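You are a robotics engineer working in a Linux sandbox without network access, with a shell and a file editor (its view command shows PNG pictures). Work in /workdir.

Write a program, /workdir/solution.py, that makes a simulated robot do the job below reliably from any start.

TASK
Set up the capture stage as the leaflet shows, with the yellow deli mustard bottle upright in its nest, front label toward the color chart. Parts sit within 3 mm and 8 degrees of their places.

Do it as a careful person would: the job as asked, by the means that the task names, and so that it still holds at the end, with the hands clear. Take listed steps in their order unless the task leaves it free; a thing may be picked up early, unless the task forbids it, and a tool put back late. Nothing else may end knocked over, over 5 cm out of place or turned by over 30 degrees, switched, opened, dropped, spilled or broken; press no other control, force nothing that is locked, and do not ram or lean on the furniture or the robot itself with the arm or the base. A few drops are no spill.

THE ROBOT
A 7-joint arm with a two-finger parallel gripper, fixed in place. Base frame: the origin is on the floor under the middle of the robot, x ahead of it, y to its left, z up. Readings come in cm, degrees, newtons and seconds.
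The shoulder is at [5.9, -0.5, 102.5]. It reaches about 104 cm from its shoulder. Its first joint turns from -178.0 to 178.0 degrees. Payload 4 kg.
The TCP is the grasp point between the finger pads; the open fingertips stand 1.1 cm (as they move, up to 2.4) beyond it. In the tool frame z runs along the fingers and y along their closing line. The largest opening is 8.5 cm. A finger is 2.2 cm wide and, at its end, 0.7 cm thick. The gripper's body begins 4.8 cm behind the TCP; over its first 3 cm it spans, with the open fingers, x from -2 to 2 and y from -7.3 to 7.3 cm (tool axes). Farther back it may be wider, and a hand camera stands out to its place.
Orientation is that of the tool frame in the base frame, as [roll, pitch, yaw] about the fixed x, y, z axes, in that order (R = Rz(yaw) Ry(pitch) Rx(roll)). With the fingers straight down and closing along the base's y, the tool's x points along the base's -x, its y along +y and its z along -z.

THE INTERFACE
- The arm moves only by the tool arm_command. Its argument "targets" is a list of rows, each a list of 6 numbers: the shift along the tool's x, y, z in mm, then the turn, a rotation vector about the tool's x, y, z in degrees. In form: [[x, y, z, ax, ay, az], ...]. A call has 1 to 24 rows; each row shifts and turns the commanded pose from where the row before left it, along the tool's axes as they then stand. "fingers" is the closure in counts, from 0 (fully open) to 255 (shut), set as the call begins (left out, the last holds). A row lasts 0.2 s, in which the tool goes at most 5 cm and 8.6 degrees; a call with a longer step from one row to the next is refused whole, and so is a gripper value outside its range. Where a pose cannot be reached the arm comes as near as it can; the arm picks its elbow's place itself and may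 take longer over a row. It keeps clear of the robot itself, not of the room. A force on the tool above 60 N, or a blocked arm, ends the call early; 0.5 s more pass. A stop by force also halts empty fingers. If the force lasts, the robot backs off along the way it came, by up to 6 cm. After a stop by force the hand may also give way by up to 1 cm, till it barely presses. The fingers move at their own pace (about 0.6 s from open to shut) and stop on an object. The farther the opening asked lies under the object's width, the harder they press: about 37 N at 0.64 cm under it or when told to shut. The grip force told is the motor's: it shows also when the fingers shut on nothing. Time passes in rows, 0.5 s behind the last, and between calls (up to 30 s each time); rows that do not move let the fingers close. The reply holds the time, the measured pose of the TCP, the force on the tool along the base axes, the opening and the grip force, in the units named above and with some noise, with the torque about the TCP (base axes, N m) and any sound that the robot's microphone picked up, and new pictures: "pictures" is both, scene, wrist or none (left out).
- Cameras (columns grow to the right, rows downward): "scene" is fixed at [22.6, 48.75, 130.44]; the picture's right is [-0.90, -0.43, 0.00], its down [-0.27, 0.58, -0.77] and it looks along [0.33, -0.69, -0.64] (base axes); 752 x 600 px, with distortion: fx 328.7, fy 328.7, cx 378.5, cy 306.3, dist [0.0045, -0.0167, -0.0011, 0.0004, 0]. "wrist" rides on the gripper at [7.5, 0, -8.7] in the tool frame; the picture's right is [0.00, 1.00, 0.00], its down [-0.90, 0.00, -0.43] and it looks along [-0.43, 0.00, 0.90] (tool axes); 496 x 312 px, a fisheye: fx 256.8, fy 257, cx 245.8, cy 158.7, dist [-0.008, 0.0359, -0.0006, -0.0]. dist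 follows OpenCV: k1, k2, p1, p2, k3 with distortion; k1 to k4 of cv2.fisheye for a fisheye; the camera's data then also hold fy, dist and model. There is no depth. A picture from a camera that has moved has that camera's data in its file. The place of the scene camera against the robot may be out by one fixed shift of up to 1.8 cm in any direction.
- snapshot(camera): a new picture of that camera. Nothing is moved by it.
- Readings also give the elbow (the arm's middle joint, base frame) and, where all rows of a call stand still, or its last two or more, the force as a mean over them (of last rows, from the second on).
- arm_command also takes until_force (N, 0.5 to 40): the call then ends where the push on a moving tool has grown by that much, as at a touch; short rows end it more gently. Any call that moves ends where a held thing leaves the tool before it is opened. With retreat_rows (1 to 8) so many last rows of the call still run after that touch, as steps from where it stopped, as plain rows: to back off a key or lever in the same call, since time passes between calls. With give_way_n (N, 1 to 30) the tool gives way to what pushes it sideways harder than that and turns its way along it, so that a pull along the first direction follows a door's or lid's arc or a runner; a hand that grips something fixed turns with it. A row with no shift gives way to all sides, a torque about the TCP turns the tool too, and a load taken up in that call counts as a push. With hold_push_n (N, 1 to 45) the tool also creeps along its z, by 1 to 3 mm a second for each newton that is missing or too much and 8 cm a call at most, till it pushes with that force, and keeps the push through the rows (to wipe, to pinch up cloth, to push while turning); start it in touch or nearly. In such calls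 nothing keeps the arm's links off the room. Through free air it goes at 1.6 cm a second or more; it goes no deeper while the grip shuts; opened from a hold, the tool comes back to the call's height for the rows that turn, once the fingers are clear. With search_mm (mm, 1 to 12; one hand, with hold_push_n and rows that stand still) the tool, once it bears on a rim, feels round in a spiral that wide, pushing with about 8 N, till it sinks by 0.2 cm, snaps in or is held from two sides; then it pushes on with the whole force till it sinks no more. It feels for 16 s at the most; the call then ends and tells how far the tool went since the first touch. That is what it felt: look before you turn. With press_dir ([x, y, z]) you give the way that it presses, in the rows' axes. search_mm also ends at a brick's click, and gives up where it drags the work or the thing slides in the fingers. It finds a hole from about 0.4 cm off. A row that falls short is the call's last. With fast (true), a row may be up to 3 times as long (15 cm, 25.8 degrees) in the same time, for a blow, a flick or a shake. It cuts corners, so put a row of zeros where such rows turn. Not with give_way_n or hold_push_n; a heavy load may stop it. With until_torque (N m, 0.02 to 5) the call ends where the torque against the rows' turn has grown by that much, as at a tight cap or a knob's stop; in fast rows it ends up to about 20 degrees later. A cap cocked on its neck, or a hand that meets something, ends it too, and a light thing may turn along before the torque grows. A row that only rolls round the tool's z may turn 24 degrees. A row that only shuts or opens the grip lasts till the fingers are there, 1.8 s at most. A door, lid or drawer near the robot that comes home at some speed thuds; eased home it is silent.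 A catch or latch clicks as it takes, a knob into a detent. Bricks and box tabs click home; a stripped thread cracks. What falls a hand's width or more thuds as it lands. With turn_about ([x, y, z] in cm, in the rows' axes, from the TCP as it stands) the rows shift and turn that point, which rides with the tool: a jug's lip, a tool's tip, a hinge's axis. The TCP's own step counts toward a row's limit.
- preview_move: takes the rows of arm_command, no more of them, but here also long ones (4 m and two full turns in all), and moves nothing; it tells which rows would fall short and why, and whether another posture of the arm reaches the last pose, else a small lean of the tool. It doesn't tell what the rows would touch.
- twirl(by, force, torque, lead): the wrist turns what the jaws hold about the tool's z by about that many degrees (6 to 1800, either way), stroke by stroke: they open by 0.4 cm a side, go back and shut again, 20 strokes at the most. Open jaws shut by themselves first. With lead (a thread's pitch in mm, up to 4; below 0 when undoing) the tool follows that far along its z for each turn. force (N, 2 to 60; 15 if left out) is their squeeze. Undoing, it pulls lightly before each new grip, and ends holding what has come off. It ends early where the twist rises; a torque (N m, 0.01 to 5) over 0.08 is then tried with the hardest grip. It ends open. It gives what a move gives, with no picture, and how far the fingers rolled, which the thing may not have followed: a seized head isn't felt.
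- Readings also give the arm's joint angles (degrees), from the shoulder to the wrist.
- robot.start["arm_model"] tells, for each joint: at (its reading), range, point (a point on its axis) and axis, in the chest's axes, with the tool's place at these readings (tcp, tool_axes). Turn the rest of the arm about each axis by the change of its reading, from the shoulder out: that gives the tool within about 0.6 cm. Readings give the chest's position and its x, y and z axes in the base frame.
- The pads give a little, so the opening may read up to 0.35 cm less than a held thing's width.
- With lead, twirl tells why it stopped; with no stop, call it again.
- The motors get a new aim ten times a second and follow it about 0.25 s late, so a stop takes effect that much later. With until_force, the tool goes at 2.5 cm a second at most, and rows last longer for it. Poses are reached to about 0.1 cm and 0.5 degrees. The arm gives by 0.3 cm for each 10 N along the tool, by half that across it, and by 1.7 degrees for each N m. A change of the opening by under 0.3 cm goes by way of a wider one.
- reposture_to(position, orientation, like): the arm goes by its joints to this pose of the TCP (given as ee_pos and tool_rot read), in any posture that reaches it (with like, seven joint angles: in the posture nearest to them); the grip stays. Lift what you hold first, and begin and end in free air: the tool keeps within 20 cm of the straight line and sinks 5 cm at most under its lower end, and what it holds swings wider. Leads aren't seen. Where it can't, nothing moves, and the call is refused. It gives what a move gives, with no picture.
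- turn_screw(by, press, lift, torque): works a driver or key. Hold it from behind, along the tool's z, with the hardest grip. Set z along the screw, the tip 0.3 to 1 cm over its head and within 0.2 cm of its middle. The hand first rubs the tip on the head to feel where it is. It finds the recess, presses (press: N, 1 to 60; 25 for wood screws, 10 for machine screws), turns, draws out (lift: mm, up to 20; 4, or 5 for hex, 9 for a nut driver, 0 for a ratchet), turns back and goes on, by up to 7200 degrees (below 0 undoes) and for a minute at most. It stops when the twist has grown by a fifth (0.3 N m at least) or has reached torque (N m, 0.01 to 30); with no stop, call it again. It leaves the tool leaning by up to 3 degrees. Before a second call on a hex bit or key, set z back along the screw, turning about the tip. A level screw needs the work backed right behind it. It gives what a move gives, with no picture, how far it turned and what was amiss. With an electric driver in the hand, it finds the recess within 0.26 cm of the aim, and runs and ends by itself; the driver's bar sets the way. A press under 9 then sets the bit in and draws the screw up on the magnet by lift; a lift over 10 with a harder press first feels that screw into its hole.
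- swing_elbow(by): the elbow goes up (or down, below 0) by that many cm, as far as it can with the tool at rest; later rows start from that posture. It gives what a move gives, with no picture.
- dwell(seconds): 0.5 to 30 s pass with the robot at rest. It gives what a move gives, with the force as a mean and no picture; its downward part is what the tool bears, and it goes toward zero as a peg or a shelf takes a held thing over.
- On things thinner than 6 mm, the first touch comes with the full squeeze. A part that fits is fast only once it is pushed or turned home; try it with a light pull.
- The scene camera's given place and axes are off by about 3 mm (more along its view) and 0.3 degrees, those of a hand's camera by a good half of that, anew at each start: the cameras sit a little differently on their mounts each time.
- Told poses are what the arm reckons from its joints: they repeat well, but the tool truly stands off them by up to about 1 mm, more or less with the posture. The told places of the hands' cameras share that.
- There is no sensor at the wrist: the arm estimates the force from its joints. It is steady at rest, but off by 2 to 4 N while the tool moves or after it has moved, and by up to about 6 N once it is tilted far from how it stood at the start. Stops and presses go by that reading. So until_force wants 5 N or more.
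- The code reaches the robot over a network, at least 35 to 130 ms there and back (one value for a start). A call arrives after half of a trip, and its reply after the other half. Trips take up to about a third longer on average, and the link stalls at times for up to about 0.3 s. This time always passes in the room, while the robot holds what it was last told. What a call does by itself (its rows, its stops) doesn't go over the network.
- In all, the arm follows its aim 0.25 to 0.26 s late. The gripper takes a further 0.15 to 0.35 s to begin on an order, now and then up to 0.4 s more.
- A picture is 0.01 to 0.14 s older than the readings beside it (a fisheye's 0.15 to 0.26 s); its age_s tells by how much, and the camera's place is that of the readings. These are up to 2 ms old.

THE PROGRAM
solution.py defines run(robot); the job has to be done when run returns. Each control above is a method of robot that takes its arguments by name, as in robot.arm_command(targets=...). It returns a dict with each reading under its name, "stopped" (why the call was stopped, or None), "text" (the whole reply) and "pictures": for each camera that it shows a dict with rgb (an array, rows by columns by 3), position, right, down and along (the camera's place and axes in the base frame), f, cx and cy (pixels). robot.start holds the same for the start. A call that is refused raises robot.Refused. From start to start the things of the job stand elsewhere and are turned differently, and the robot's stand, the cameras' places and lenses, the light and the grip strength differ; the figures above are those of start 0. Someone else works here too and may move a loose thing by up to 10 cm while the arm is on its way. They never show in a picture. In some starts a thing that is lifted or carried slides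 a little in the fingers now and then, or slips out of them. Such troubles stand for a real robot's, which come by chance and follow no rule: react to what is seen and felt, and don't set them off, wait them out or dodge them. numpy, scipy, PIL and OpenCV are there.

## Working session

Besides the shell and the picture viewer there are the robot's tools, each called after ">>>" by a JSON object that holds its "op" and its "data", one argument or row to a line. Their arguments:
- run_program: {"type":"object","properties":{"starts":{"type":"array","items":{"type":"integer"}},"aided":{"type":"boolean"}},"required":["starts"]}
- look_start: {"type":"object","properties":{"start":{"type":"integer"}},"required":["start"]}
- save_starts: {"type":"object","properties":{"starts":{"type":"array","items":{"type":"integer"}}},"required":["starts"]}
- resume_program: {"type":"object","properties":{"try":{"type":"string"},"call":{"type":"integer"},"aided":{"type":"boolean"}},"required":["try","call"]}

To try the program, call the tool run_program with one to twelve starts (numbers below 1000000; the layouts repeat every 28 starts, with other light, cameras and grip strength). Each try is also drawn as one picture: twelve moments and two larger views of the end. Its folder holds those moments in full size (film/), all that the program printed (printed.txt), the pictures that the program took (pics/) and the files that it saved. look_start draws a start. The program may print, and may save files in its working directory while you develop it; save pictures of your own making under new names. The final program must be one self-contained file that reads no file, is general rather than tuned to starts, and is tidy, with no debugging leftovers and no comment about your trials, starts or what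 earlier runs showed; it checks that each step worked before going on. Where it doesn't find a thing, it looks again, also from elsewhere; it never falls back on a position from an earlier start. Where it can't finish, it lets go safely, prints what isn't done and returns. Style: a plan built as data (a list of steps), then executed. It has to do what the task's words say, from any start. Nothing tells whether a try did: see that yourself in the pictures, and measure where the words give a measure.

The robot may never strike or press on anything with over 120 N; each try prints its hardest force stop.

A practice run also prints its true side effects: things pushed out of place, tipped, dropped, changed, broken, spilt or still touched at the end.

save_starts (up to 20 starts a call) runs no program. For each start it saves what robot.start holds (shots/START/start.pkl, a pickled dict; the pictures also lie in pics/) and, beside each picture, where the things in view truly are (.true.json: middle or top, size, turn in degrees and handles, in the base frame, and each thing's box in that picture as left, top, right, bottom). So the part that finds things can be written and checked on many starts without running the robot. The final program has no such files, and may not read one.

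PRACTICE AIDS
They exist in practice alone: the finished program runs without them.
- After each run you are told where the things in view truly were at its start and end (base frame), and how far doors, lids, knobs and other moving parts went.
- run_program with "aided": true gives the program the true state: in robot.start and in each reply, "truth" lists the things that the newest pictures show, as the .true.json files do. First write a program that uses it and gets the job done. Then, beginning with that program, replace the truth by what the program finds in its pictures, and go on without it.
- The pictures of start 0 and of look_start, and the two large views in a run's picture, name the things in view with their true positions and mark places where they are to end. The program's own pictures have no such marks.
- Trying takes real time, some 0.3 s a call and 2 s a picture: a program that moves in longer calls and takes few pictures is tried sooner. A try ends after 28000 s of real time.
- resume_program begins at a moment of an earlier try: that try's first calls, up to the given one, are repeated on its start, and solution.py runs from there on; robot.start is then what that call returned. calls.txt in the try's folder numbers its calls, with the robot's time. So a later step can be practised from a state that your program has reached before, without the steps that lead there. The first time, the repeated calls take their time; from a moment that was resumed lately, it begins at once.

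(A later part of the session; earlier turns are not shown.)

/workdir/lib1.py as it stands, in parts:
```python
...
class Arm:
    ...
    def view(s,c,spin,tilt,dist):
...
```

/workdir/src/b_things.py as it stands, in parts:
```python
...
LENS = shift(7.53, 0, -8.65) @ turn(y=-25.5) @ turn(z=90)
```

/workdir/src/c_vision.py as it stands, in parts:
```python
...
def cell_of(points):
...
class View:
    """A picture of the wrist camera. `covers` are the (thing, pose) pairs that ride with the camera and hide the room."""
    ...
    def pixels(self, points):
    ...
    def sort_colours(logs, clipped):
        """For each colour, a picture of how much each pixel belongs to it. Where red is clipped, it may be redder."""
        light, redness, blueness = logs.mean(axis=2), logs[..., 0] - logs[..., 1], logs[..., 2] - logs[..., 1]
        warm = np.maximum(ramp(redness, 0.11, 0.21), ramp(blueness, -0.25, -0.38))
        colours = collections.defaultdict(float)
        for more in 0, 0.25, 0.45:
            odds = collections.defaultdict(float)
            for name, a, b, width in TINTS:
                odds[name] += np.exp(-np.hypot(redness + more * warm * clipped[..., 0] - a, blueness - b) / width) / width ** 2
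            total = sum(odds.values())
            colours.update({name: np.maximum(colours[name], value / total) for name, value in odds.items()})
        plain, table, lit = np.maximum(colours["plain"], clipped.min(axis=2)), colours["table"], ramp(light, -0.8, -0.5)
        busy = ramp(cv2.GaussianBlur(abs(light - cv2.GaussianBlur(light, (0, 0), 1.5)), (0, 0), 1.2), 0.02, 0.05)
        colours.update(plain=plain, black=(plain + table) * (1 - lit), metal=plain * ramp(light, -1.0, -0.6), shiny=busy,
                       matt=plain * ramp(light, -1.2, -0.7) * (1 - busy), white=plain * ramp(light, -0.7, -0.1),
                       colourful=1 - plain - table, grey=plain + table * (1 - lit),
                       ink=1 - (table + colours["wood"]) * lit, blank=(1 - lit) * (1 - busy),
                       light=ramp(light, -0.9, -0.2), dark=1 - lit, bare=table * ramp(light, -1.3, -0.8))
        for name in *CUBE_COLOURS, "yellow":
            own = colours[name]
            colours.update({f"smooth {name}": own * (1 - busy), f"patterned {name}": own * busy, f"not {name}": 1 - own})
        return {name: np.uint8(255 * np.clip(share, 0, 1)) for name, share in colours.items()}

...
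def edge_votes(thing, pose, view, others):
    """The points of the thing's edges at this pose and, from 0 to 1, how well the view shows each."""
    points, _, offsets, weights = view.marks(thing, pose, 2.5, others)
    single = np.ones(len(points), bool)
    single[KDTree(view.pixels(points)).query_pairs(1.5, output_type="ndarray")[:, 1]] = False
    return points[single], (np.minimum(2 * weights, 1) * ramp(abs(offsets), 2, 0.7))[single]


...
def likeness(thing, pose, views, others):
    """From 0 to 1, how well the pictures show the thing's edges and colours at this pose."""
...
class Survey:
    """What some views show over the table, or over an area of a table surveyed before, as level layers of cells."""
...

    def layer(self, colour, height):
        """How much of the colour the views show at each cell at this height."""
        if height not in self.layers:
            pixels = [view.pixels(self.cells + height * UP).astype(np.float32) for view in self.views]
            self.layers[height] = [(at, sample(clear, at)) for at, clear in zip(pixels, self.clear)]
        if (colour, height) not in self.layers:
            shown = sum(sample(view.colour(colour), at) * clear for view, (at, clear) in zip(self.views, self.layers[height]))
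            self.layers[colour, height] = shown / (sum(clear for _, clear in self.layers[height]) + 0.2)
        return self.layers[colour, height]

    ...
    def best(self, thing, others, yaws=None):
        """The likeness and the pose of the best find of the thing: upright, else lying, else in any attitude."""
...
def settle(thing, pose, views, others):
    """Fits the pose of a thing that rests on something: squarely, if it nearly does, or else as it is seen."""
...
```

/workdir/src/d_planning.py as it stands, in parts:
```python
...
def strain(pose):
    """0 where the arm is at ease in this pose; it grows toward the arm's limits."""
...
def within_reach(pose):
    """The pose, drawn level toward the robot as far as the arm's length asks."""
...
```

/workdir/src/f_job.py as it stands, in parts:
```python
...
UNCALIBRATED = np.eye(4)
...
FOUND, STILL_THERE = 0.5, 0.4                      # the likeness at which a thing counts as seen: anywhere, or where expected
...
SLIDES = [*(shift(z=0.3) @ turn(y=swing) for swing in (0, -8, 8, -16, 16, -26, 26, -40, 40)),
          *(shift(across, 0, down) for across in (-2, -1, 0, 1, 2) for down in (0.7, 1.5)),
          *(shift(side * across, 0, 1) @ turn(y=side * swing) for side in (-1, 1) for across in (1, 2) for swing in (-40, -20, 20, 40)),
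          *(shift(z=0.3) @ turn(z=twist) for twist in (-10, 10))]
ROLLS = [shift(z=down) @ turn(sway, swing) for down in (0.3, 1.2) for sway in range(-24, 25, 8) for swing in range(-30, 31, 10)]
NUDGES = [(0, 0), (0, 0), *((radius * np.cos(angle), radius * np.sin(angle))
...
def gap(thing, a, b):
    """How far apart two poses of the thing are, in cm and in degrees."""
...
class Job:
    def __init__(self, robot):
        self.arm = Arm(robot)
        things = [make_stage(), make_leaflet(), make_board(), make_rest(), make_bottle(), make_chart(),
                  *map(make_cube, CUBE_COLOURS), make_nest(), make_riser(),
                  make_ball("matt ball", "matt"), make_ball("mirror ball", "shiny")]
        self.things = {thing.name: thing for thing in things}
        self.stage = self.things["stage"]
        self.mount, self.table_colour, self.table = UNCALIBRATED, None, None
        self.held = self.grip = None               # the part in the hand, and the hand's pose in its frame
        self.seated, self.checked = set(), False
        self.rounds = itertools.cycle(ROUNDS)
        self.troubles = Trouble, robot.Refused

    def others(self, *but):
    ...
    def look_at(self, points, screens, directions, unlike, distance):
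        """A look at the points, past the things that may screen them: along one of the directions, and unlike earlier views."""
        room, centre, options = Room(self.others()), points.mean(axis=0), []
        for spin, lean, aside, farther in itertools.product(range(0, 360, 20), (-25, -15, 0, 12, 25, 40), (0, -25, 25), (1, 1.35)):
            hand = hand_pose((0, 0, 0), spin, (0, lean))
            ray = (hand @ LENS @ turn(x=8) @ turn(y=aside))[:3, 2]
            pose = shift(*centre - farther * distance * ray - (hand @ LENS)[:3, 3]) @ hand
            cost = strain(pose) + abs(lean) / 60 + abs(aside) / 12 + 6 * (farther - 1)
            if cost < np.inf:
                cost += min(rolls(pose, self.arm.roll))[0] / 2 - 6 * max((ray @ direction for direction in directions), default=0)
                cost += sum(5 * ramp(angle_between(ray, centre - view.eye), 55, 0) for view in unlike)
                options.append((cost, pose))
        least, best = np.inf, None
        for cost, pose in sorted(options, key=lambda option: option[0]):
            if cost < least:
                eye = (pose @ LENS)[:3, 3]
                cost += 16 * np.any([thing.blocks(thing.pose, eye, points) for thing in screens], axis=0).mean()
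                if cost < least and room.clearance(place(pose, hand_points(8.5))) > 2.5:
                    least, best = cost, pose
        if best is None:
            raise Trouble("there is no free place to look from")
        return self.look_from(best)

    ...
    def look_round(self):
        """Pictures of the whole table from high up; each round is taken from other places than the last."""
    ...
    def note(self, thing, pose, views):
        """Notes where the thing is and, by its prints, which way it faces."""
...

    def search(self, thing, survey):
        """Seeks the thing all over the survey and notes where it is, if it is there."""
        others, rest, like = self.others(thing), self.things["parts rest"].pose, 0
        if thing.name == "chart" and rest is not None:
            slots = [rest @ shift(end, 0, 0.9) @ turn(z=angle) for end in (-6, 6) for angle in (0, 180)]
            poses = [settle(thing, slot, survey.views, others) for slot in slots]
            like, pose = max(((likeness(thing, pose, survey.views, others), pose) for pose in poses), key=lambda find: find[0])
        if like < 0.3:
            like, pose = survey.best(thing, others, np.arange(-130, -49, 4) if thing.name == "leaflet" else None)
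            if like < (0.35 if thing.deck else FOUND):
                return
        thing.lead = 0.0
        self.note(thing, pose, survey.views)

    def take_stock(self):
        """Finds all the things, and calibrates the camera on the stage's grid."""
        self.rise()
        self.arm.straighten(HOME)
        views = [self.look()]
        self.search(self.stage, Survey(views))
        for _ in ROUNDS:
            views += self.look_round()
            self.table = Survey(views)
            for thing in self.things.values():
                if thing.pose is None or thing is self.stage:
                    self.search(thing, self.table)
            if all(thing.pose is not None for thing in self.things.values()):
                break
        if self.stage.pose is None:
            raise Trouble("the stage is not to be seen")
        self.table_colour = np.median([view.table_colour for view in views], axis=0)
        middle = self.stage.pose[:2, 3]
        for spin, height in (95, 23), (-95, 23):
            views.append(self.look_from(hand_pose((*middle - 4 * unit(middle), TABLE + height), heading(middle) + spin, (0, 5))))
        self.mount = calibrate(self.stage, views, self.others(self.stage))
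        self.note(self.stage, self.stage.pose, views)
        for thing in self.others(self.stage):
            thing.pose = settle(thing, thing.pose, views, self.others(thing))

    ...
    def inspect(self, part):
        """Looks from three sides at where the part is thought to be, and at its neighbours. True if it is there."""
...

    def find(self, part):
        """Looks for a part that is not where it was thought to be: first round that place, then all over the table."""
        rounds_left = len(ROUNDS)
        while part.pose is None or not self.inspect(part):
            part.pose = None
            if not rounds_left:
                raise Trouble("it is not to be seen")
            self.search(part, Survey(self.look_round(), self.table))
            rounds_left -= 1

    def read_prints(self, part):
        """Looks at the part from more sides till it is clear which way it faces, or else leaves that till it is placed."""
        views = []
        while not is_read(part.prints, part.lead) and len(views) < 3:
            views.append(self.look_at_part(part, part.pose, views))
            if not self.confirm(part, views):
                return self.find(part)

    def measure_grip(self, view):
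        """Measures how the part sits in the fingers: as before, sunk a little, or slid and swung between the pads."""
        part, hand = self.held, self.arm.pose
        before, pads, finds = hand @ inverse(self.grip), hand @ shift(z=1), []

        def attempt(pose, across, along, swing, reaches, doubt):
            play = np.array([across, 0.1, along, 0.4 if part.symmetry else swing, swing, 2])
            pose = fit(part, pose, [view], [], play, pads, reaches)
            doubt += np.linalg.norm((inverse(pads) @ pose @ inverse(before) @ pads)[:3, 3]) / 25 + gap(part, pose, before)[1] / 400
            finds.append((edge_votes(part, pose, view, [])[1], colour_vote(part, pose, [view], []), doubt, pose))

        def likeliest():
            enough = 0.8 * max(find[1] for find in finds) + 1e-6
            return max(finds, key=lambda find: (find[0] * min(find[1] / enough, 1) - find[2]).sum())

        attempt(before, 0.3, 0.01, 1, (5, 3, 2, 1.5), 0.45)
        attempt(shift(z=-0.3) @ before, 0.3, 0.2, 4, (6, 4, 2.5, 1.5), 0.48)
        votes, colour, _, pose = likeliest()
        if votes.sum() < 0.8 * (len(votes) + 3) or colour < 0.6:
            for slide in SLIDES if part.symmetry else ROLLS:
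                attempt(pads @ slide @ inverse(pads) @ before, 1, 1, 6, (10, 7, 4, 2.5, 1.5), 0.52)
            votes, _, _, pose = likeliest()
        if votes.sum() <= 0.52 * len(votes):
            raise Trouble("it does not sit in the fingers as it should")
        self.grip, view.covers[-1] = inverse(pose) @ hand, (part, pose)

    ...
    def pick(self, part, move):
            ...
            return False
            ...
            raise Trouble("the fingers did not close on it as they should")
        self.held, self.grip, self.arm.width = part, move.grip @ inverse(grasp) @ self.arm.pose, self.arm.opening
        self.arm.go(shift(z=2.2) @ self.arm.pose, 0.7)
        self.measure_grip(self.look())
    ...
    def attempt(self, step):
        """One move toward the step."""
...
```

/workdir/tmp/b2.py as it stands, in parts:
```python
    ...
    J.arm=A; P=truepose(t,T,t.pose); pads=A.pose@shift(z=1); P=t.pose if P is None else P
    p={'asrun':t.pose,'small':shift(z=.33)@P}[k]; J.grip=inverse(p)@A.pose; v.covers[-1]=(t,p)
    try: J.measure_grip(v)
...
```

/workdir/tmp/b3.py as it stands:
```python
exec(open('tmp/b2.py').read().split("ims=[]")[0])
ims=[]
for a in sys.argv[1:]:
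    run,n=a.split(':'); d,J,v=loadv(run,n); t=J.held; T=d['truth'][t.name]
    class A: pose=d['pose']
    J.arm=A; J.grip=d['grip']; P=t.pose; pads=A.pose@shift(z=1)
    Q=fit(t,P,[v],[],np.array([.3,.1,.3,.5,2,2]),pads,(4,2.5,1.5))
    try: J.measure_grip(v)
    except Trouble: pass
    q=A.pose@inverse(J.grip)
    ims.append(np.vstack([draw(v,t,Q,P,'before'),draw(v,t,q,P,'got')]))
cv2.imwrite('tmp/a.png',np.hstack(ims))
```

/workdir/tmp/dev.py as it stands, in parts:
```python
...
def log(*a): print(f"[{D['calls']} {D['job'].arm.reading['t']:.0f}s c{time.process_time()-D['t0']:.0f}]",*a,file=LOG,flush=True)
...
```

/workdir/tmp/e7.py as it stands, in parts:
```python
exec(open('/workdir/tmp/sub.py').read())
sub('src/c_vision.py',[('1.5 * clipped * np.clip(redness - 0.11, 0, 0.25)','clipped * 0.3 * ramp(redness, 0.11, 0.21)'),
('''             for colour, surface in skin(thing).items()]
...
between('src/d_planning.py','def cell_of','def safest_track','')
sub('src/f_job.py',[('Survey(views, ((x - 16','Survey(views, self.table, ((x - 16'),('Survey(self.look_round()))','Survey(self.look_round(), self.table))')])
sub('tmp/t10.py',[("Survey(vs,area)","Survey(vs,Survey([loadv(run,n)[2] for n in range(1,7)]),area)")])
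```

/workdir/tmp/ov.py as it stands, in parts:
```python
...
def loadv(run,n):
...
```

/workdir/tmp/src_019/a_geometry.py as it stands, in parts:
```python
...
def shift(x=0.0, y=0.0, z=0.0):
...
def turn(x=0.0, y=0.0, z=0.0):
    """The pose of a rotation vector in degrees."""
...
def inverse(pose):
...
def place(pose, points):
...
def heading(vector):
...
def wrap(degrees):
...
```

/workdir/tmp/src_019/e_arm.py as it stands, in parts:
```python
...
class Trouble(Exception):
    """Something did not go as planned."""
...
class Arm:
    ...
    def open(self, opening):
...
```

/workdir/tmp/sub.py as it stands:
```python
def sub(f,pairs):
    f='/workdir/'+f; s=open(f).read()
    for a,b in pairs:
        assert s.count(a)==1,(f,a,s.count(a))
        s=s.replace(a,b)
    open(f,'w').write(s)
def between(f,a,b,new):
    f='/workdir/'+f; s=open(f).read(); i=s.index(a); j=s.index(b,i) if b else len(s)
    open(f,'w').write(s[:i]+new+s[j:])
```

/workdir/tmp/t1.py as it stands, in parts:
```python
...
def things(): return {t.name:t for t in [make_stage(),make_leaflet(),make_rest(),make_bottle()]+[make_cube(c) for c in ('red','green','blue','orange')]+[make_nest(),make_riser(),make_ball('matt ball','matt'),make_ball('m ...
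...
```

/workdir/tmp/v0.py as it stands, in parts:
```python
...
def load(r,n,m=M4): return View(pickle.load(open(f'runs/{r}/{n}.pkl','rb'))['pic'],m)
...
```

View /workdir/tmp/a.png

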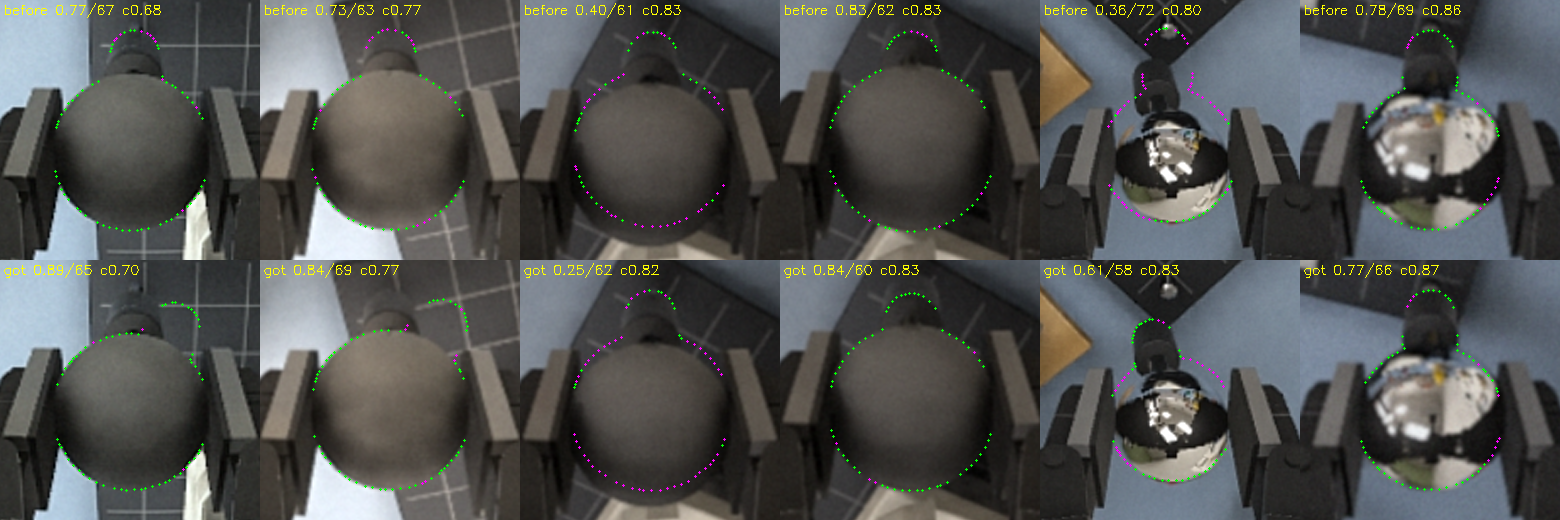

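```bash
cd /workdir && python3 - <<'E'
exec(open('tmp/sub.py').read())
sub('src/c_vision.py',[('''    single = np.ones(len(points), bool)
    single[KDTree(view.pixels(points)).query_pairs(1.5, output_type="ndarray")[:, 1]] = False
''','''    _, single = np.unique(view.pixels(points) // 2.5, axis=0, return_index=True)
''')])
sub('src/f_job.py',[('''            doubt += np.linalg.norm((inverse(pads) @ pose @ inverse(before) @ pads)[:3, 3]) / 25 + gap(part, pose, before)[1] / 400
''','''            slid, swung = np.linalg.norm((inverse(pads) @ pose @ inverse(before) @ pads)[:3, 3]), gap(part, pose, before)[1]
            doubt += slid / 25 + min(swung / 120, 0.05 + swung / 600)
'''),
('''            for slide in SLIDES if part.symmetry else ROLLS:
                attempt(pads @ slide @ inverse(pads) @ before, 1, 1, 6, (10, 7, 4, 2.5, 1.5), 0.52)
''','''            for slide in SLIDES + ROLLS * (not part.symmetry):
                attempt(pads @ slide @ inverse(pads) @ hand @ inverse(self.first_grip), 1, 1, 6, (10, 7, 4, 2.5, 1.5), 0.52)
'''),
('''        self.held, self.grip, self.arm.width = part, move.grip @ inverse(grasp) @ self.arm.pose, self.arm.opening
''','''        self.held, self.arm.width = part, self.arm.opening
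        self.grip = self.first_grip = move.grip @ inverse(grasp) @ self.arm.pose
'''),
('''        self.held = self.grip = None               # the part in the hand, and the hand's pose in its frame
''','''        self.held = None                           # the part in the hand
        self.grip = self.first_grip = None         # the hand's pose in that part's frame: now, and as it was taken
'''),
('for down in (0.3, 1.2) for sway in range(-24, 25, 8) for swing in range(-30, 31, 10)]','for down in (0.3, 1.2) for sway in (-24, -16, -8, 8, 16, 24) for swing in range(-24, 25, 12)]')])
E
python3 - <<'E'
s=open('/workdir/tmp/t24.py').read()
s=s.replace("J.grip=d['grip'];","J.grip=d['grip']; J.first_grip=first(run,n);")
s=s.replace("E=[]","""def first(run,n):
    while True:
        d=pickle.load(open(f'runs/{run}/v{n}.pkl','rb')); p=pickle.load(open(f'runs/{run}/v{n-1}.pkl','rb'))
        if not p['held']: return d['grip']
        n-=1
E=[]""")
open('/workdir/tmp/t24.py','w').write(s)
E
sed -i "s/J.grip=d\['grip'\];/J.grip=J.first_grip=d['grip'];/" tmp/b3.py; sed -i "s/J.grip=inverse(p)@A.pose;/J.grip=J.first_grip=inverse(p)@A.pose;/" tmp/t9.py tmp/b2.py
python3 tmp/t24.py ball 017 018 020
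```

```text
017_start25 34 mirror ball [ 0.11 -0.07  0.13] tilt 82.7/80 moved [0.11 0.51] 2.3s
017_start25 37 mirror ball [ 0.05 -0.05 -0.21] tilt 85.2/83 moved [0.26 2.01] 0.0s
017_start25 38 mirror ball [ 0.   -0.17 -0.09] tilt 0.5/3 moved [0.18 0.37] 0.0s
017_start7 18 matt ball [-0.08  0.28  0.03] tilt 0.6/1 moved [0.08 0.53] 0.0s
017_start7 19 matt ball [-0.19  0.25 -0.02] tilt 0.3/0 moved [0.06 0.54] 0.0s
017_start8 22 mirror ball [-0.18  0.02 -0.08] tilt 91.1/90 moved [0.31 8.01] 2.2s
017_start8 23 mirror ball [-0.1  -0.24 -0.28] tilt 83.5/81 moved [0.04 0.69] 2.0s
017_start8 35 mirror ball [ 0.14  0.04 -0.12] tilt 2.2/0 moved [0.25 2.29] 2.0s
018_start10 19 matt ball [-0.29 -0.19  0.02] tilt 3.6/1 moved [0.56 3.7 ] 1.8s
018_start10 20 matt ball [-0.3  -0.15  0.01] tilt 0.5/5 moved [0.04 0.19] 1.8s
018_start10 25 mirror ball [ 0.2   0.02 -0.43] tilt 0.5/0 moved [0.2  0.46] 1.9s
018_start10 26 mirror ball [ 0.23 -0.06 -0.36] tilt 0.6/1 moved [0.05 0.5 ] 2.0s
018_start19 23 mirror ball [-0.04 -0.25 -0.14] tilt 0.5/0 moved [0.23 0.52] 0.0s
018_start19 24 mirror ball [-0.02 -0.34 -0.13] tilt 0.5/0 moved [0.04 0.34] 0.0s
018_start2 22 mirror ball [-0.06 -0.27 -0.19] tilt 1.1/0 moved [0.31 0.96] 0.0s
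018_start2 23 mirror ball [ 0.05 -0.23 -0.21] tilt 0.3/1 moved [0.03 0.06] 2.0s
020_start16 31 mirror ball [ 0.12 -0.22 -0.27] tilt 16.7/16 moved [ 2.05 16.71] 2.3s
020_start16 32 mirror ball [ 0.04 -0.09 -0.38] tilt 50.2/48 moved [ 2.39 50.39] 2.3s
020_start16 36 mirror ball [ 0.02 -0.14 -0.06] tilt 0.4/3 moved [0.19 0.35] 0.0s
020_start2 26 mirror ball [-0.14  0.09 -0.25] tilt 0.3/1 moved [0.03 0.15] 2.4s
020_start2 27 mirror ball [-0.25  0.1  -0.25] tilt 0.1/1 moved [0.03 0.17] 2.4s
020_start31 27 mirror ball [-0.48  0.39  0.82] tilt 10.6/7 moved [ 1.26 10.72] 1.9s
020_start31 28 mirror ball [-1.02 -1.37 -0.95] tilt 0.6/37 moved [0.14 0.57] 2.1s
020_start32 32 mirror ball [-0.21  0.05 -0.24] tilt 1.0/0 moved [0.31 0.78] 2.6s
020_start32 33 mirror ball [-0.12 -0.   -0.26] tilt 0.1/1 moved [0.04 0.25] 2.4s
020_start34 29 mirror ball [ 0.02 -0.24 -0.32] tilt 0.7/0 moved [0.37 0.73] 0.0s
020_start34 30 mirror ball [ 0.08 -0.26 -0.38] tilt 0.3/1 moved [0.03 0.13] 2.3s
020_start34 31 mirror ball [ 0.04 -0.23 -0.38] tilt 0.5/1 moved [0.01 0.19] 2.5s
145 [0.12 0.41 0.04] [0.33 1.13 2.42] 0.8323700921288852
```

```bash
cd /workdir && cat tmp/t22.py; cat tmp/t10.py; (timeout 560 python3 tmp/t9.py 020 0 3 > tmp/t9.out 2>&1 &); grep -n -E "MOVE|EXC|>>|closed|SITS" runs/020_start2/log.txt | cut -c1-190 | sed -n 14,75p
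```

```text
# Survey.best on all inspect triples of the logs: part k/n
exec(open('tmp/ov.py').read().split("if __name__")[0])
import re
np.set_printoptions(suppress=True,precision=1,linewidth=200)
cases=[]
for f in sorted(sum((glob.glob(f'runs/{r}_start*/log.txt') for r in sys.argv[3:]),[])):
    run=f.split('/')[1]; L=open(f).read(); seen={}
    for m in re.finditer(r'>> inspect (.+)\n(?:.*straighten.*\n)?.*look (\d+) .*\n.*look (\d+) .*\n.*look (\d+) .*\n.*confirm .+? (True|False).*like ([\d.]+)',L):
        name=m.group(1); ns=m.groups()[1:4]
        try: T=[t for t in (pickle.load(open(f'runs/{run}/v{n}.pkl','rb'))['truth'].get(name) for n in ns) if t][-1]
        except IndexError: continue
        key=name,tuple(np.round(T['centre']))
        seen[key]=seen.get(key,0)+1
        if seen[key]<=2: cases.append((run,name,ns,T,m.group(5),m.group(6)))
for run,name,ns,T,ok,old in cases[int(sys.argv[1])::int(sys.argv[2])]:
    L=[loadv(run,n) for n in ns]; d,J,_=L[-1]; vs=[l[2] for l in L]; t=J.things[name]; x,y,_=place(t.pose,t.middle)
    if np.hypot(x-T['centre'][0],y-T['centre'][1])>14: continue
    t0=time.time(); like,p=Survey(vs,Survey([loadv(run,n)[2] for n in range(1,7)]),((x-16,x+16),(y-16,y+16))).best(t,J.others(t))
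    if p is not None and t.prints: p,lead=facing(t,p,vs,J.others(t),0)
    e=np.linalg.norm(place(p,t.middle)-T['centre']) if p is not None else 99; tilt=angle_between(p[:3,2],UP) if p is not None else 0
    print('BAD' if e>.45 or abs(tilt-T['tilt'])>7 or like<.5 else 'ok ',f"{run}:{name.split()[0]}:{','.join(ns)}:l was {ok} {old} now {like:.2f} err {e:.2f} tilt {tilt:.0f}/{T['tilt']} z {T['centre'][2]} {time.time()-t0:.0f}s",flush=True)
# usage: RUN_startN thing n,n,n [local]  -> Survey.best on these views
exec(open('tmp/ov.py').read().split("if __name__")[0])
np.set_printoptions(suppress=True,precision=2,linewidth=200)
for a in sys.argv[1:]:
    run,name,ns,*loc=a.split(':'); L=[loadv(run,n) for n in ns.split(',')]; d,J,_=L[-1]; vs=[l[2] for l in L]
    if loc and loc[0].isdigit(): J=loadv(run,loc[0])[1]
    t=[x for k,x in J.things.items() if k.startswith(name)][0]; T=[l[0]['truth'][t.name] for l in L if t.name in l[0]['truth']]; T=T[-1] if T else None
    area=WORK_AREA
    if loc and loc[0]=='l': x,y,_=place(t.pose,t.middle); area=((x-16,x+16),(y-16,y+16))
    t0=time.time(); like,p=Survey(vs,Survey([loadv(run,n)[2] for n in range(1,7)]),area).best(t,J.others(t))
    if p is not None and t.prints: p,lead=facing(t,p,vs,J.others(t),0)
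    else: lead=0
    print(a,f'like {like:.2f} lead {lead:.2f}',p is not None and (place(p,t.middle),round(heading(p[:,0])),round(angle_between(p[:3,2],UP))),T and (T['centre'],T['yaw'],T['tilt']),f'{time.time()-t0:.1f}s')
108:[130 221s c25]   closed 4.25 29.8
112:[133 226s c25] EXC in command Trouble('it slipped out of the grip') t: 226.2 | ee_pos: [61.47, 19.12, 89.37] | tool_rot: [179.9, -0.5, 43.9] | wrist_force: [1.5, -0.6, -0.6] | torque: [0
113:[133 226s c25] >> lower_and_release 
114:[135 228s c25]   closed 0.0 24.4
115:[138 231s c25] >> find orange cube
116:[138 231s c25] >> inspect orange cube
129:[153 269s c30] MOVE orange cube False cost 6.3 w 3.0 roll 148 spin -179->120 lean [ 0. -0.]->[ 0. -0.] [56.97 34.85 75.47] -> [53.25 47.3  75.47]
134:[162 282s c30]   closed 3.01 30.1
137:[164 285s c30] >> set_down 
150:[182 327s c41] MOVE orange cube False cost 5.3 w 3.0 roll 117 spin 120->150 lean [-0. 40.]->[ -0. -50.] [53.13 47.4  75.48] -> [52. 48. 74.]
155:[192 345s c41]   closed 3.01 29.7
158:[194 348s c42] >> set_down 
159:[194 348s c42] EXC in grasp_at Trouble('it sits in the fingers so that it cannot be put there') t: 347.8 | ee_pos: [54.55, 44.92, 78.83] | tool_rot: [-179.5, -40.0, 119.4] | wrist_force:
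160:[194 348s c42] >> put_away 
161:[194 348s c42] >> set_down 
169:[202 359s c42] >> look_again 
177:[217 386s c45] MOVE orange cube False cost 5.4 w 3.0 roll 119 spin 121->150 lean [ 0. 40.]->[ -0. -50.] [47.11 51.46 75.48] -> [48. 50. 74.]
182:[226 403s c46]   closed 3.01 29.7
185:[228 405s c46] >> set_down 
192:[236 418s c47] MOVE orange cube True cost 9.1 w 4.2 roll 55 spin 104->44 lean [-0. -0.]->[ 0. -0.] [48.1  49.93 74.  ] -> [62.17 18.63 75.4 ]
197:[247 433s c48]   closed 4.25 29.8
201:[250 441s c48] EXC in command Trouble('it slipped out of the grip') t: 441.3 | ee_pos: [62.09, 18.66, 89.3] | tool_rot: [179.8, -0.8, 44.0] | wrist_force: [2.1, -0.5, 0.3] | torque: [-0.
202:[250 441s c48] >> lower_and_release 
203:[252 443s c48]   closed 0.0 24.0
204:[255 447s c48] >> find orange cube
205:[255 447s c48] >> inspect orange cube
218:[271 489s c56] MOVE bottle False cost 0.8 w 3.66 roll -53 spin -15->15 lean [ 0. 18.]->[-0. 18.] [68.83 32.3  74.4 ] -> [46. 52. 74.]
223:[281 508s c56]   closed 3.64 29.8
226:[283 510s c56] >> set_down 
233:[292 524s c58] MOVE orange cube False cost 9.7 w 3.0 roll 102 spin 131->120 lean [0. 0.]->[ 0. -0.] [62.01 32.29 75.88] -> [55.25 43.3  75.47]
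238:[302 541s c58]   closed 3.01 29.4
241:[304 543s c58] >> set_down 
248:[313 554s c60] MOVE orange cube False cost 10.2 w 3.0 roll 119 spin 120->-60 lean [ 0. 40.]->[ -0. -50.] [55.32 43.4  75.47] -> [54. 44. 74.]
253:[323 569s c61]   closed 3.01 29.9
256:[325 572s c61] >> set_down 
263:[335 590s c63] MOVE orange cube True cost 9.0 w 4.2 roll 36 spin 75->44 lean [-0.  5.]->[0. 5.] [53.82 43.86 74.  ] -> [62.17 18.63 75.4 ]
268:[346 609s c63]   closed 4.25 29.7
281:[361 630s c63] SITS orange cube True [0.07 0.18] like 0.75 err [-0.09 -0.22 -0.01] yaw -0.1 tilt 0.0/0
282:[361 630s c65] MOVE blue cube True cost 9.2 w 4.2 roll 150 spin 160->134 lean [-0. -0.]->[0. 0.] [46.38  7.1  74.  ] -> [61.82  2.88 75.39]
287:[372 649s c65]   closed 4.25 29.8
303:[389 672s c67] SITS blue cube True [0.1  0.46] like 0.92 err [ 0.05 -0.18 -0.01] yaw -0.8 tilt 0.0/0
305:[392 684s c67] MOVE green cube True cost 0.3 w 3.0 roll 79 spin 110->89 lean [0. 5.]->[0. 5.] [51.55 35.58 74.  ] -> [52.26  3.16 75.39]
310:[401 697s c68]   closed 3.01 30.1
323:[415 717s c68] SITS green cube True [0.01 0.02] like 0.95 err [-0.1  -0.09 -0.01] yaw 0.2 tilt 0.0/0
324:[415 717s c68] MOVE red cube True cost 0.3 w 3.0 roll -133 spin -95->-91 lean [0. 5.]->[-0.  5.] [43.11 20.18 74.  ] -> [52.43 18.71 75.39]
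329:[427 737s c68]   closed 3.01 29.8
342:[441 754s c69] SITS red cube True [0.04 0.25] like 0.93 err [-0.11  0.   -0.02] yaw -0.0 tilt 0.0/0
343:[441 754s c70] MOVE bottle True cost 1.5 w 3.66 roll 141 spin -164->14 lean [-0. -5.]->[ 0. -5.] [45.98 52.16 74.  ] -> [59.55 10.97 79.98]
348:[453 779s c70]   closed 3.67 28.8
361:[468 801s c71] SITS bottle True [0.05 0.84] like 0.88 err [-0.06 -0.03 -0.02] yaw 0.1 tilt 0.0/0
364:[473 812s c72] MOVE chart True cost 5.0 w 6.4 roll 201 spin -172->179 lean [  0. -10.]->[ -0. -10.] [60.89 -6.61 74.9 ] -> [52.24 10.98 75.38]
369:[484 834s c72]   closed 6.41 29.8
382:[498 855s c73] SITS chart True [0.04 0.06] like 0.78 err [ 0.08 -0.11 -0.02] yaw 0.1 tilt 0.0/0
384:[501 868s c73] >> check_all 
389:[510 888s c74] SITS bottle True [0.02 0.07] like 0.80 err [-0.05 -0.03 -0.02] yaw 0.1 tilt 0.0/0
390:[510 888s c74] SITS matt ball True [0.05 0.  ] like 0.64 err [-0.03 -0.07 -0.01] yaw 0.0 tilt 0.0/0
391:[510 888s c75] SITS mirror ball True [0.07 0.  ] like 0.75 err [-0.08 -0.06 -0.01] yaw 0.0 tilt 0.0/0
392:[510 888s c75] SITS orange cube True [0.04 0.85] like 0.72 err [-0.03 -0.07 -0.02] yaw 0.1 tilt 0.0/0
393:[510 888s c75] SITS blue cube True [0.08 0.64] like 0.83 err [-0.08 -0.17 -0.02] yaw -0.9 tilt 0.0/0
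394:[510 888s c75] SITS green cube True [0.03 0.25] like 0.85 err [-0.18 -0.01 -0.02] yaw 0.1 tilt 0.0/0
395:[510 888s c75] SITS red cube True [0.03 0.08] like 0.75 err [-0.13 -0.11 -0.02] yaw 0.1 tilt 0.0/0
396:[510 888s c75] SITS chart True [0.04 0.14] like 0.64 err [-0.05 -0.11 -0.02] yaw 0.1 tilt 0.0/0
```

```bash
cd /workdir && sed -n '104,113p;192,202p' runs/020_start2/log.txt | cut -c1-560; grep -h "slipped" runs/0{17,18,20}_start*/log.txt | wc -l; python3 - <<'E'
import re,glob,collections
st=collections.Counter(); sl=collections.Counter()
for f in sorted(glob.glob('/workdir/runs/01[678]_start*/log.txt')+glob.glob('/workdir/runs/020_start*/log.txt')):
    cur=None; ev=[]
    for l in open(f):
        m=re.search(r'MOVE (.+?) (True|False) cost \S+ w (\S+)',l)
        if m: cur=(m.group(1).split()[-1],m.group(3))
        if 'closed' in l and cur and float(l.split('closed')[1].split()[0])>1: st[cur]+=1
        if 'slipped out' in l: sl[cur]+=1; ev.append(cur)
    print(f.split('/')[3],ev)
for k in st: print(k,sl[k],st[k])
E
```

```text
[125 214s c25] look 29 [48.69 29.32 81.91] J [30 43 -8 89  7 49 22] op 5.89
[125 214s c25] confirm orange cube True [48.74 29.32 74.  ] like 0.79 lead 0.83 err [-0.06 -0.18 -0.  ] yaw 0.1 tilt 0.0/0
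[127 218s c25]   feel True [-0.   -0.03 -0.11] [-0.18  0.09 -0.19] F [0.6, -0.7, -0.3]
[128 219s c25]   feel True [ 0.03 -0.    0.02] [0.4  0.14 0.31] F [0.4, -1.1, 0.3]
[130 221s c25]   closed 4.25 29.8
[132 224s c25] look 30 [48.73 29.3  79.18] J [29 45 -9 90  8 45 24] op 4.25
[132 224s c25]   grip True votes 0.96/120 in tool [-0.01  0.03  1.46] err [-0.05 -0.11  0.02] yaw 0.3 tilt 0.4/0
[132 224s c25]   way 10 top 89.2 swing -20 strain 0.0 roll 31->26
[133 226s c25] EXC in command Trouble('it slipped out of the grip') t: 226.2 | ee_pos: [61.47, 19.12, 89.37] | tool_rot: [179.9, -0.5, 43.9] | wrist_force: [1.5, -0.6, -0.6] | torque: [0.14, 0.0, -0.04] | opening: 0.0 | grip_force: 24.0 | joint angles: [16.6, 44.5, -4.4, 68.4, 3.3, 66.6, 22.9] | elbow: [34.41, 7.9, 132.5] | joints allow a turn about the tool's z of: [230.0, -180.0] | chest position: [-0.01, -0.0, 102.49] | chest axes: [[1.0, -0.0001, 0.0], [0.0001, 1.0, 0.0], [0.0, 0.0, 1.0]] | stopped in r
[133 226s c25] >> lower_and_release 
[236 418s c47] MOVE orange cube True cost 9.1 w 4.2 roll 55 spin 104->44 lean [-0. -0.]->[ 0. -0.] [48.1  49.93 74.  ] -> [62.17 18.63 75.4 ]
[242 426s c48] look 58 [48.08 49.86 81.9 ] J [ 38  63 -32  52  30  72  40] op 5.83
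[242 426s c48] confirm orange cube True [48.03 49.89 74.  ] like 0.70 lead 0.82 err [ 0.03 -0.11 -0.  ] yaw -0.7 tilt 0.0/0
[244 429s c48]   feel True [ 0.01  0.05 -0.02] [-0.12  0.07 -0.32] F [1.7, -0.6, 1.1]
[245 430s c48]   feel True [ 0.06 -0.02  0.04] [0.36 0.2  0.18] F [0.9, 0.0, 0.0]
[247 433s c48]   closed 4.25 29.8
[249 435s c48] look 59 [48.08 49.85 79.14] J [ 38  65 -33  53  31  69  39] op 4.25
[249 435s c48]   grip True votes 0.98/122 in tool [ 0.   -0.    1.46] err [-0.03 -0.14 -0.02] yaw -0.6 tilt 0.3/0
[249 435s c48]   way 24 top 89.2 swing -60 strain 0.0 roll 55->26
[250 441s c48] EXC in command Trouble('it slipped out of the grip') t: 441.3 | ee_pos: [62.09, 18.66, 89.3] | tool_rot: [179.8, -0.8, 44.0] | wrist_force: [2.1, -0.5, 0.3] | torque: [-0.05, 0.13, -0.03] | opening: 0.0 | grip_force: 24.9 | joint angles: [7.4, 47.0, -22.4, 67.2, 17.3, 68.1, 14.5] | elbow: [36.4, 3.4, 131.39] | joints allow a turn about the tool's z of: [230.0, -180.0] | chest position: [-0.01, -0.0, 102.49] | chest axes: [[1.0, 0.0, 0.0], [0.0, 1.0, 0.0], [0.0, 0.0, 1.0]] | heard: thud | stoppe
[250 441s c48] >> lower_and_release 
18
016_start2 []
016_start5 [('bottle', '3.66'), ('bottle', '3.66')]
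016_start7 [('cube', '3.0')]
017_start13 [('ball', '3.8')]
017_start16 [('bottle', '3.66')]
017_start2 []
017_start25 [('riser', '4.6')]
017_start7 [('ball', '3.8')]
017_start8 []
018_start10 [('cube', '4.2')]
018_start12 []
018_start15 []
018_start19 []
018_start2 [('chart', '6.4')]
018_start20 []
018_start23 []
018_start25 []
020_start13 []
020_start16 [('ball', '3.8'), ('bottle', '3.66')]
020_start2 [('cube', '4.2'), ('cube', '4.2')]
020_start24 [('ball', '3.8')]
020_start26 [('cube', '3.0')]
020_start27 [('nest', '5.2'), ('cube', '3.0')]
020_start29 [('chart', '6.4')]
020_start31 [('ball', '3.8'), ('cube', '3.0')]
020_start32 []
020_start34 [('nest', '5.2')]
('riser', '4.6') 1 30
('nest', '5.2') 2 28
('ball', '3.8') 5 68
('cube', '4.2') 3 33
('cube', '3.0') 4 85
('bottle', '3.66') 4 33
('chart', '6.4') 2 19
```

```bash
cd /workdir && cat > tmp/t25.py <<'E'
# chart: slots against survey.best on the first round
exec(open('tmp/ov.py').read().split("if __name__")[0])
import os
np.set_printoptions(suppress=True,precision=2,linewidth=200)
runs=sorted(sum((glob.glob(f'runs/{r}_start*') for r in sys.argv[3:]),[]))[int(sys.argv[1])::int(sys.argv[2])]
for f in runs:
    run=f.split('/')[1]
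    if not os.path.exists(f+'/v7.pkl'): continue
    L=[loadv(run,n) for n in range(1,7)]; vs=[l[2] for l in L]; J=loadv(run,7)[1]; t=J.things['chart']
    Ts=[l[0]['truth']['chart'] for l in L if 'chart' in l[0]['truth']]
    if not Ts: continue
    T=Ts[-1]; t.pose=None
    for k in list(J.things)[6:]: J.things[k].pose=None
    rest=J.things['parts rest'].pose; oth=J.others(t); out=[]
    if rest is not None:
      for end in (-6,6):
        for a in (0,180):
            p=settle(t,rest@shift(end,0,.9)@turn(z=a),vs,oth); e=np.linalg.norm(place(p,t.middle)-T['centre']); ey=abs(wrap(heading(p[:,0])-T['yaw']))
            out.append(f"{'*' if e<.6 and ey<20 else '~' if e<.6 else ' '}{likeness(t,p,vs,oth):.2f}")
    t0=time.time(); like,p=Survey(vs).best(t,oth); e=np.linalg.norm(place(p,t.middle)-T['centre']) if p is not None else 99
    print(run,out,f'best {like:.2f} err {e:.1f} {time.time()-t0:.0f}s',flush=True)
E
sleep 45; cat tmp/t9.out; timeout 500 python3 tmp/t25.py 0 1 017 018 020
```

```text
017_start13 [' 0.14', ' 0.10', '~0.49', '*0.43'] best 0.29 err 49.5 15s
017_start16 [' 0.12', ' 0.11', '~0.49', '*0.46'] best 0.45 err 2.6 18s
017_start2 [' 0.11', ' 0.08', '~0.47', '*0.45'] best 0.45 err 2.5 16s
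017_start25 [' 0.12', ' 0.11', '~0.47', '*0.43'] best 0.46 err 2.4 16s
017_start7 [' 0.02', ' 0.00', '~0.03', '*0.55'] best 0.38 err 2.4 16s
017_start8 [' 0.00', ' 0.00', ' 0.05', '*0.60'] best 0.31 err 2.7 17s
018_start10 [' 0.00', ' 0.00', '~0.05', '*0.63'] best 0.34 err 2.8 17s
018_start12 [' 0.00', ' 0.14', '~0.02', '*0.64'] best 0.24 err 10.8 17s
018_start15 [' 0.15', ' 0.11', '~0.43', '*0.38'] best 0.46 err 2.4 16s
018_start19 [' 0.00', ' 0.00', '~0.02', '*0.66'] best 0.34 err 2.5 17s
018_start2 [' 0.11', ' 0.08', '~0.48', '*0.45'] best 0.42 err 2.5 16s
018_start20 [' 0.00', ' 0.00', '~0.03', '*0.68'] best 0.66 err 0.1 14s
018_start23 [' 0.11', ' 0.08', '~0.45', '*0.38'] best 0.46 err 2.6 14s
018_start25 [' 0.12', ' 0.10', '~0.47', '*0.41'] best 0.46 err 2.4 13s
020_start13 [' 0.14', ' 0.11', '~0.48', '*0.43'] best 0.30 err 49.5 12s
020_start16 [' 0.12', ' 0.11', '~0.51', '*0.48'] best 0.45 err 2.6 17s
020_start2 [' 0.11', ' 0.08', '~0.47', '*0.45'] best 0.43 err 2.5 16s
020_start24 [' 0.00', ' 0.00', '~0.02', '*0.72'] best 0.18 err 2.9 13s
020_start26 [' 0.14', ' 0.00', '~0.47', '*0.37'] best 0.26 err 14.8 12s
020_start27 [' 0.12', ' 0.09', '~0.54', '*0.51'] best 0.45 err 2.5 13s
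020_start29 [' 0.11', ' 0.10', '~0.51', '*0.47'] best 0.42 err 2.5 14s
020_start31 [' 0.00', ' 0.00', '~0.00', '*0.71'] best 0.25 err 10.0 14s
020_start32 [' 0.00', ' 0.38', '~0.14', '*0.25'] best 0.43 err 2.5 12s
020_start34 [' 0.12', ' 0.10', '~0.46', '*0.33'] best 0.25 err 2.7 16s
```

```bash
cd /workdir && cat tmp/t9.out; python3 - <<'E'
exec(open('tmp/sub.py').read())
sub('src/c_vision.py',[('colourful=1 - plain - table,','colourful=1 - plain - table - colours["wood"],'),
('''    def layer(self, colour, height):''','''    def rule_out(self, points):
        """Parts are not to be sought at these points."""
        for point in points:
            self.in_reach &= np.linalg.norm((self.cells - point)[..., :2], axis=-1) > 3

    def layer(self, colour, height):''')])
between('src/f_job.py','    def search(self, thing, survey):','    def take_stock','''    def search(self, thing, survey):
        """Seeks the thing all over the survey and notes where it is, if it is there."""
        others, rest, finds = self.others(thing), self.things["parts rest"].pose, [(0.0, None)]
        if thing.name == "chart" and rest is not None:     # in a slot of the rest it shows little more than its edge
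            for slot in (rest @ shift(end, 0, 0.9) @ turn(z=angle) for end in (-6, 6) for angle in (0, 180)):
                if survey.in_reach[cell_of(slot[None, :3, 3])]:
                    pose = settle(thing, slot, survey.views, others)
                    finds.append((likeness(thing, pose, survey.views, others) + 0.23, pose))
        finds.append(survey.best(thing, others, np.arange(-130, -49, 4) if thing.name == "leaflet" else None))
        like, pose = max(finds, key=lambda find: find[0])
        if like > (0.35 if thing.deck else FOUND):
            thing.lead = 0.0
            self.note(thing, pose, survey.views)

''')
between('src/f_job.py','    def find(self, part):','    def read_prints','''    def find(self, part):
        """Looks for a part that is not where it was thought to be: first round that place, then all over the table."""
        tried = []
        for rounds_left in (3, 2, 1, 0):
            if part.pose is not None and self.inspect(part):
                return
            part.pose = None
            if rounds_left:
                survey = Survey(self.look_round(), self.table)
                survey.rule_out(tried)
                self.search(part, survey)
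                tried += [] if part.pose is None else [place(part.pose, part.middle)]
        raise Trouble("it is not to be seen")

''')
sub('src/f_job.py',[('''            pose = shift(*centre - farther * distance * ray - (hand @ LENS)[:3, 3]) @ hand
            cost = strain(pose) + abs(lean) / 60 + abs(aside) / 12 + 6 * (farther - 1)
''','''            wanted = shift(*centre - farther * distance * ray - (hand @ LENS)[:3, 3]) @ hand
            pose = within_reach(wanted)
            cost = strain(pose) + np.linalg.norm(pose - wanted) + abs(lean) / 60 + abs(aside) / 12 + 6 * (farther - 1)
''')])
E
timeout 500 python3 tmp/t25.py 1 2 020
```

```text
020_start16 32 mirror ball asrun [ 0.31 -2.42 -1.66] tilt 46.7
020_start2 21 matt ball swing [-0.4  -1.21  0.23] tilt 21.4
020_start2 26 mirror ball swing [-1.17 -0.63  0.27] tilt 24.6
020_start2 46 orange cube asrun [-0.12  0.07  0.03] tilt 9.9
020_start24 21 matt ball swing [-1.14 -0.01  0.22] tilt 21.7
020_start26 42 blue cube swing [ 0.11 -0.27  0.24] tilt 6.7
020_start27 44 orange cube asrun [ 0.04 -0.09  0.06] tilt 6.6
020_start27 47 orange cube asrun [-0.   -0.16  0.05] tilt 7.6
020_start27 50 orange cube asrun [ 0.   -0.17  0.05] tilt 7.7
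020_start31 22 matt ball swing [ 0.88 -0.2   0.16] tilt 14.9
020_start31 57 blue cube swing [ 0.09 -0.33  0.3 ] tilt 21.1
020_start32 27 matt ball swing [-1.33  0.28  0.18] tilt 24.0
020_start32 27 matt ball big [-0.69  0.57  0.05] tilt 15.6
020_start32 32 mirror ball swing [-0.31  0.09 -0.37] tilt 1.9
020_start34 30 mirror ball asrun [ 0.08 -0.26 -0.38] tilt 0.7
020_start34 30 mirror ball swing [ 0.08 -0.28 -0.41] tilt 0.6
020_start34 30 mirror ball big [ 0.07 -0.21 -0.44] tilt 0.8
('ball', 'asrun') 24 med [0.1  0.04 0.43] p90 [0.19 0.25 1.26]
('ball', 'big') 21 med [0.1  0.04 0.49] p90 [0.2  0.15 1.21]
('ball', 'small') 21 med [0.07 0.04 0.47] p90 [0.11 0.08 1.34]
('ball', 'swing') 21 med [0.14 0.11 1.27] p90 [ 2.97  0.27 21.74]
('bottle', 'asrun') 7 med [0.14 0.02 0.57] p90 [0.19 0.05 1.01]
('bottle', 'big') 7 med [0.13 0.02 0.42] p90 [0.17 0.1  0.71]
('bottle', 'small') 7 med [0.13 0.01 0.42] p90 [0.21 0.08 0.92]
('bottle', 'swing') 7 med [0.13 0.01 0.47] p90 [0.19 0.11 1.22]
('chart', 'asrun') 7 med [0.06 0.03 0.24] p90 [0.09 0.05 0.3 ]
('chart', 'big') 7 med [0.04 0.05 0.37] p90 [0.08 0.12 0.67]
('chart', 'small') 7 med [0.04 0.04 0.22] p90 [0.07 0.1  0.56]
('chart', 'swing') 7 med [0.05 0.04 0.51] p90 [0.08 0.13 0.89]
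('cube', 'asrun') 38 med [0.12 0.03 0.48] p90 [0.18 0.07 3.99]
('cube', 'big') 29 med [0.11 0.03 0.78] p90 [0.19 0.1  1.47]
('cube', 'small') 29 med [0.11 0.03 0.53] p90 [0.18 0.08 1.35]
('cube', 'swing') 29 med [0.11 0.04 1.46] p90 [0.22 0.13 4.42]
('nest', 'asrun') 11 med [0.07 0.08 0.47] p90 [0.13 0.12 0.8 ]
('nest', 'big') 11 med [0.08 0.05 0.61] p90 [0.12 0.1  1.5 ]
('nest', 'small') 11 med [0.08 0.04 0.56] p90 [0.12 0.08 0.73]
('nest', 'swing') 11 med [0.09 0.05 0.55] p90 [0.13 0.1  1.59]
('riser', 'asrun') 10 med [0.2  0.08 0.23] p90 [0.23 0.1  0.66]
('riser', 'big') 10 med [0.19 0.02 0.16] p90 [0.24 0.04 0.82]
('riser', 'small') 10 med [0.18 0.02 0.19] p90 [0.22 0.05 0.69]
('riser', 'swing') 10 med [0.2  0.02 0.28] p90 [0.24 0.09 0.98]
331.32291436195374
020_start16 [' 0.12', ' 0.11', '~0.51', '*0.48'] best 0.49 err 40.3 15s
020_start24 [' 0.00', ' 0.00', '~0.02', '*0.59'] best 0.59 err 0.2 13s
020_start27 [' 0.12', ' 0.09', '~0.54', '*0.51'] best 0.54 err 0.1 13s
020_start31 [' 0.00', ' 0.00', '~0.00', '*0.56'] best 0.57 err 0.3 15s
020_start34 [' 0.12', ' 0.10', '~0.46', '*0.33'] best 0.46 err 50.4 18s
```

```bash
cd /workdir && python3 - <<'E'
exec(open('tmp/sub.py').read())
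sub('src/f_job.py',[('''        finds.append(survey.best(thing, others, np.arange(-130, -49, 4) if thing.name == "leaflet" else None))
''','''        if self.mount is not UNCALIBRATED or all(like < FOUND for like, _ in finds):
            finds.append(survey.best(thing, others, np.arange(-130, -49, 4) if thing.name == "leaflet" else None))
''')])
E
cat > tmp/t26.py <<'E'
# the first survey, replayed
exec(open('tmp/ov.py').read().split("if __name__")[0])
import os,resource
np.set_printoptions(suppress=True,precision=1,linewidth=200)
runs=sorted(sum((glob.glob(f'runs/{r}*') for r in sys.argv[3:]),[]))[int(sys.argv[1])::int(sys.argv[2])]
for f in runs:
    run=f.split('/')[1]; L=[loadv(run,n) for n in range(1,7)]; vs=[View(l[0]['pic'],UNCALIBRATED,l[2].covers) for l in L]; J=Job(R); T={}
    for l in L: T.update(l[0]['truth'])
    t0=time.time(); J.search(J.stage,Survey(vs[:1])); J.table=Survey(vs); out=[]
    for t in J.things.values():
        J.search(t,J.table)
        if t.pose is None: out.append(f'{t.name} NONE'); continue
        lk=likeness(t,t.pose,vs,J.others(t))
        if t.name in T:
            e=np.linalg.norm((place(t.pose,t.middle)-T[t.name]['centre'])[:2]); per=360/max(t.symmetry,1); ey=abs((heading(t.pose[:,0])-T[t.name]['yaw']+per/2)%per-per/2) if t.symmetry else 0
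            if t.name=='leaflet': out.append(f'leaflet {lk:.2f} e{e:.1f}')
            elif e>.6 or ey>8 or lk<.55: out.append(f'{t.name} {lk:.2f} e{e:.1f} y{ey:.0f} lead {t.lead:.2f}')
    print(run,out,f'{time.time()-t0:.0f}s',resource.getrusage(0).ru_maxrss//1024,'MB',flush=True)
E
(timeout 570 python3 tmp/t26.py 0 2 020 018 > tmp/o0 2>&1 &) ; timeout 570 python3 tmp/t26.py 1 2 020 018; sleep 5; cat tmp/o0
```

```text
018_start12 [] 28s 316 MB
018_start19 ['mirror ball 0.54 e0.3 y0 lead 0.00'] 25s 421 MB
018_start20 [] 5s 452 MB
018_start25 ['bottle 0.74 e0.1 y180 lead 0.00', 'chart 0.47 e0.2 y180 lead 0.00'] 8s 553 MB
020_start16 ['chart 0.51 e0.2 y180 lead 0.00'] 13s 671 MB
020_start24 ['marker board 0.63 e0.7 y0 lead 0.00'] 4s 671 MB
020_start27 ['chart 0.54 e0.1 y180 lead 0.00'] 6s 671 MB
020_start31 [] 19s 742 MB
020_start34 ['chart 0.46 e0.4 y179 lead 0.00'] 27s 835 MB
018_start10 ['leaflet 0.81 e0.6'] 15s 312 MB
018_start15 ['chart 0.43 e0.2 y179 lead 0.00'] 7s 349 MB
018_start2 ['chart 0.48 e0.1 y180 lead 0.00'] 7s 449 MB
018_start23 ['chart 0.45 e0.2 y180 lead 0.00'] 29s 631 MB
020_start13 ['chart 0.48 e0.3 y179 lead 0.00'] 14s 650 MB
020_start2 ['chart 0.47 e0.1 y180 lead 0.00'] 6s 650 MB
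020_start26 ['chart 0.47 e0.3 y180 lead 0.00'] 11s 650 MB
020_start29 ['chart 0.51 e0.2 y179 lead 0.00'] 8s 692 MB
020_start32 ['marker board NONE', 'chart NONE'] 38s 868 MB
```

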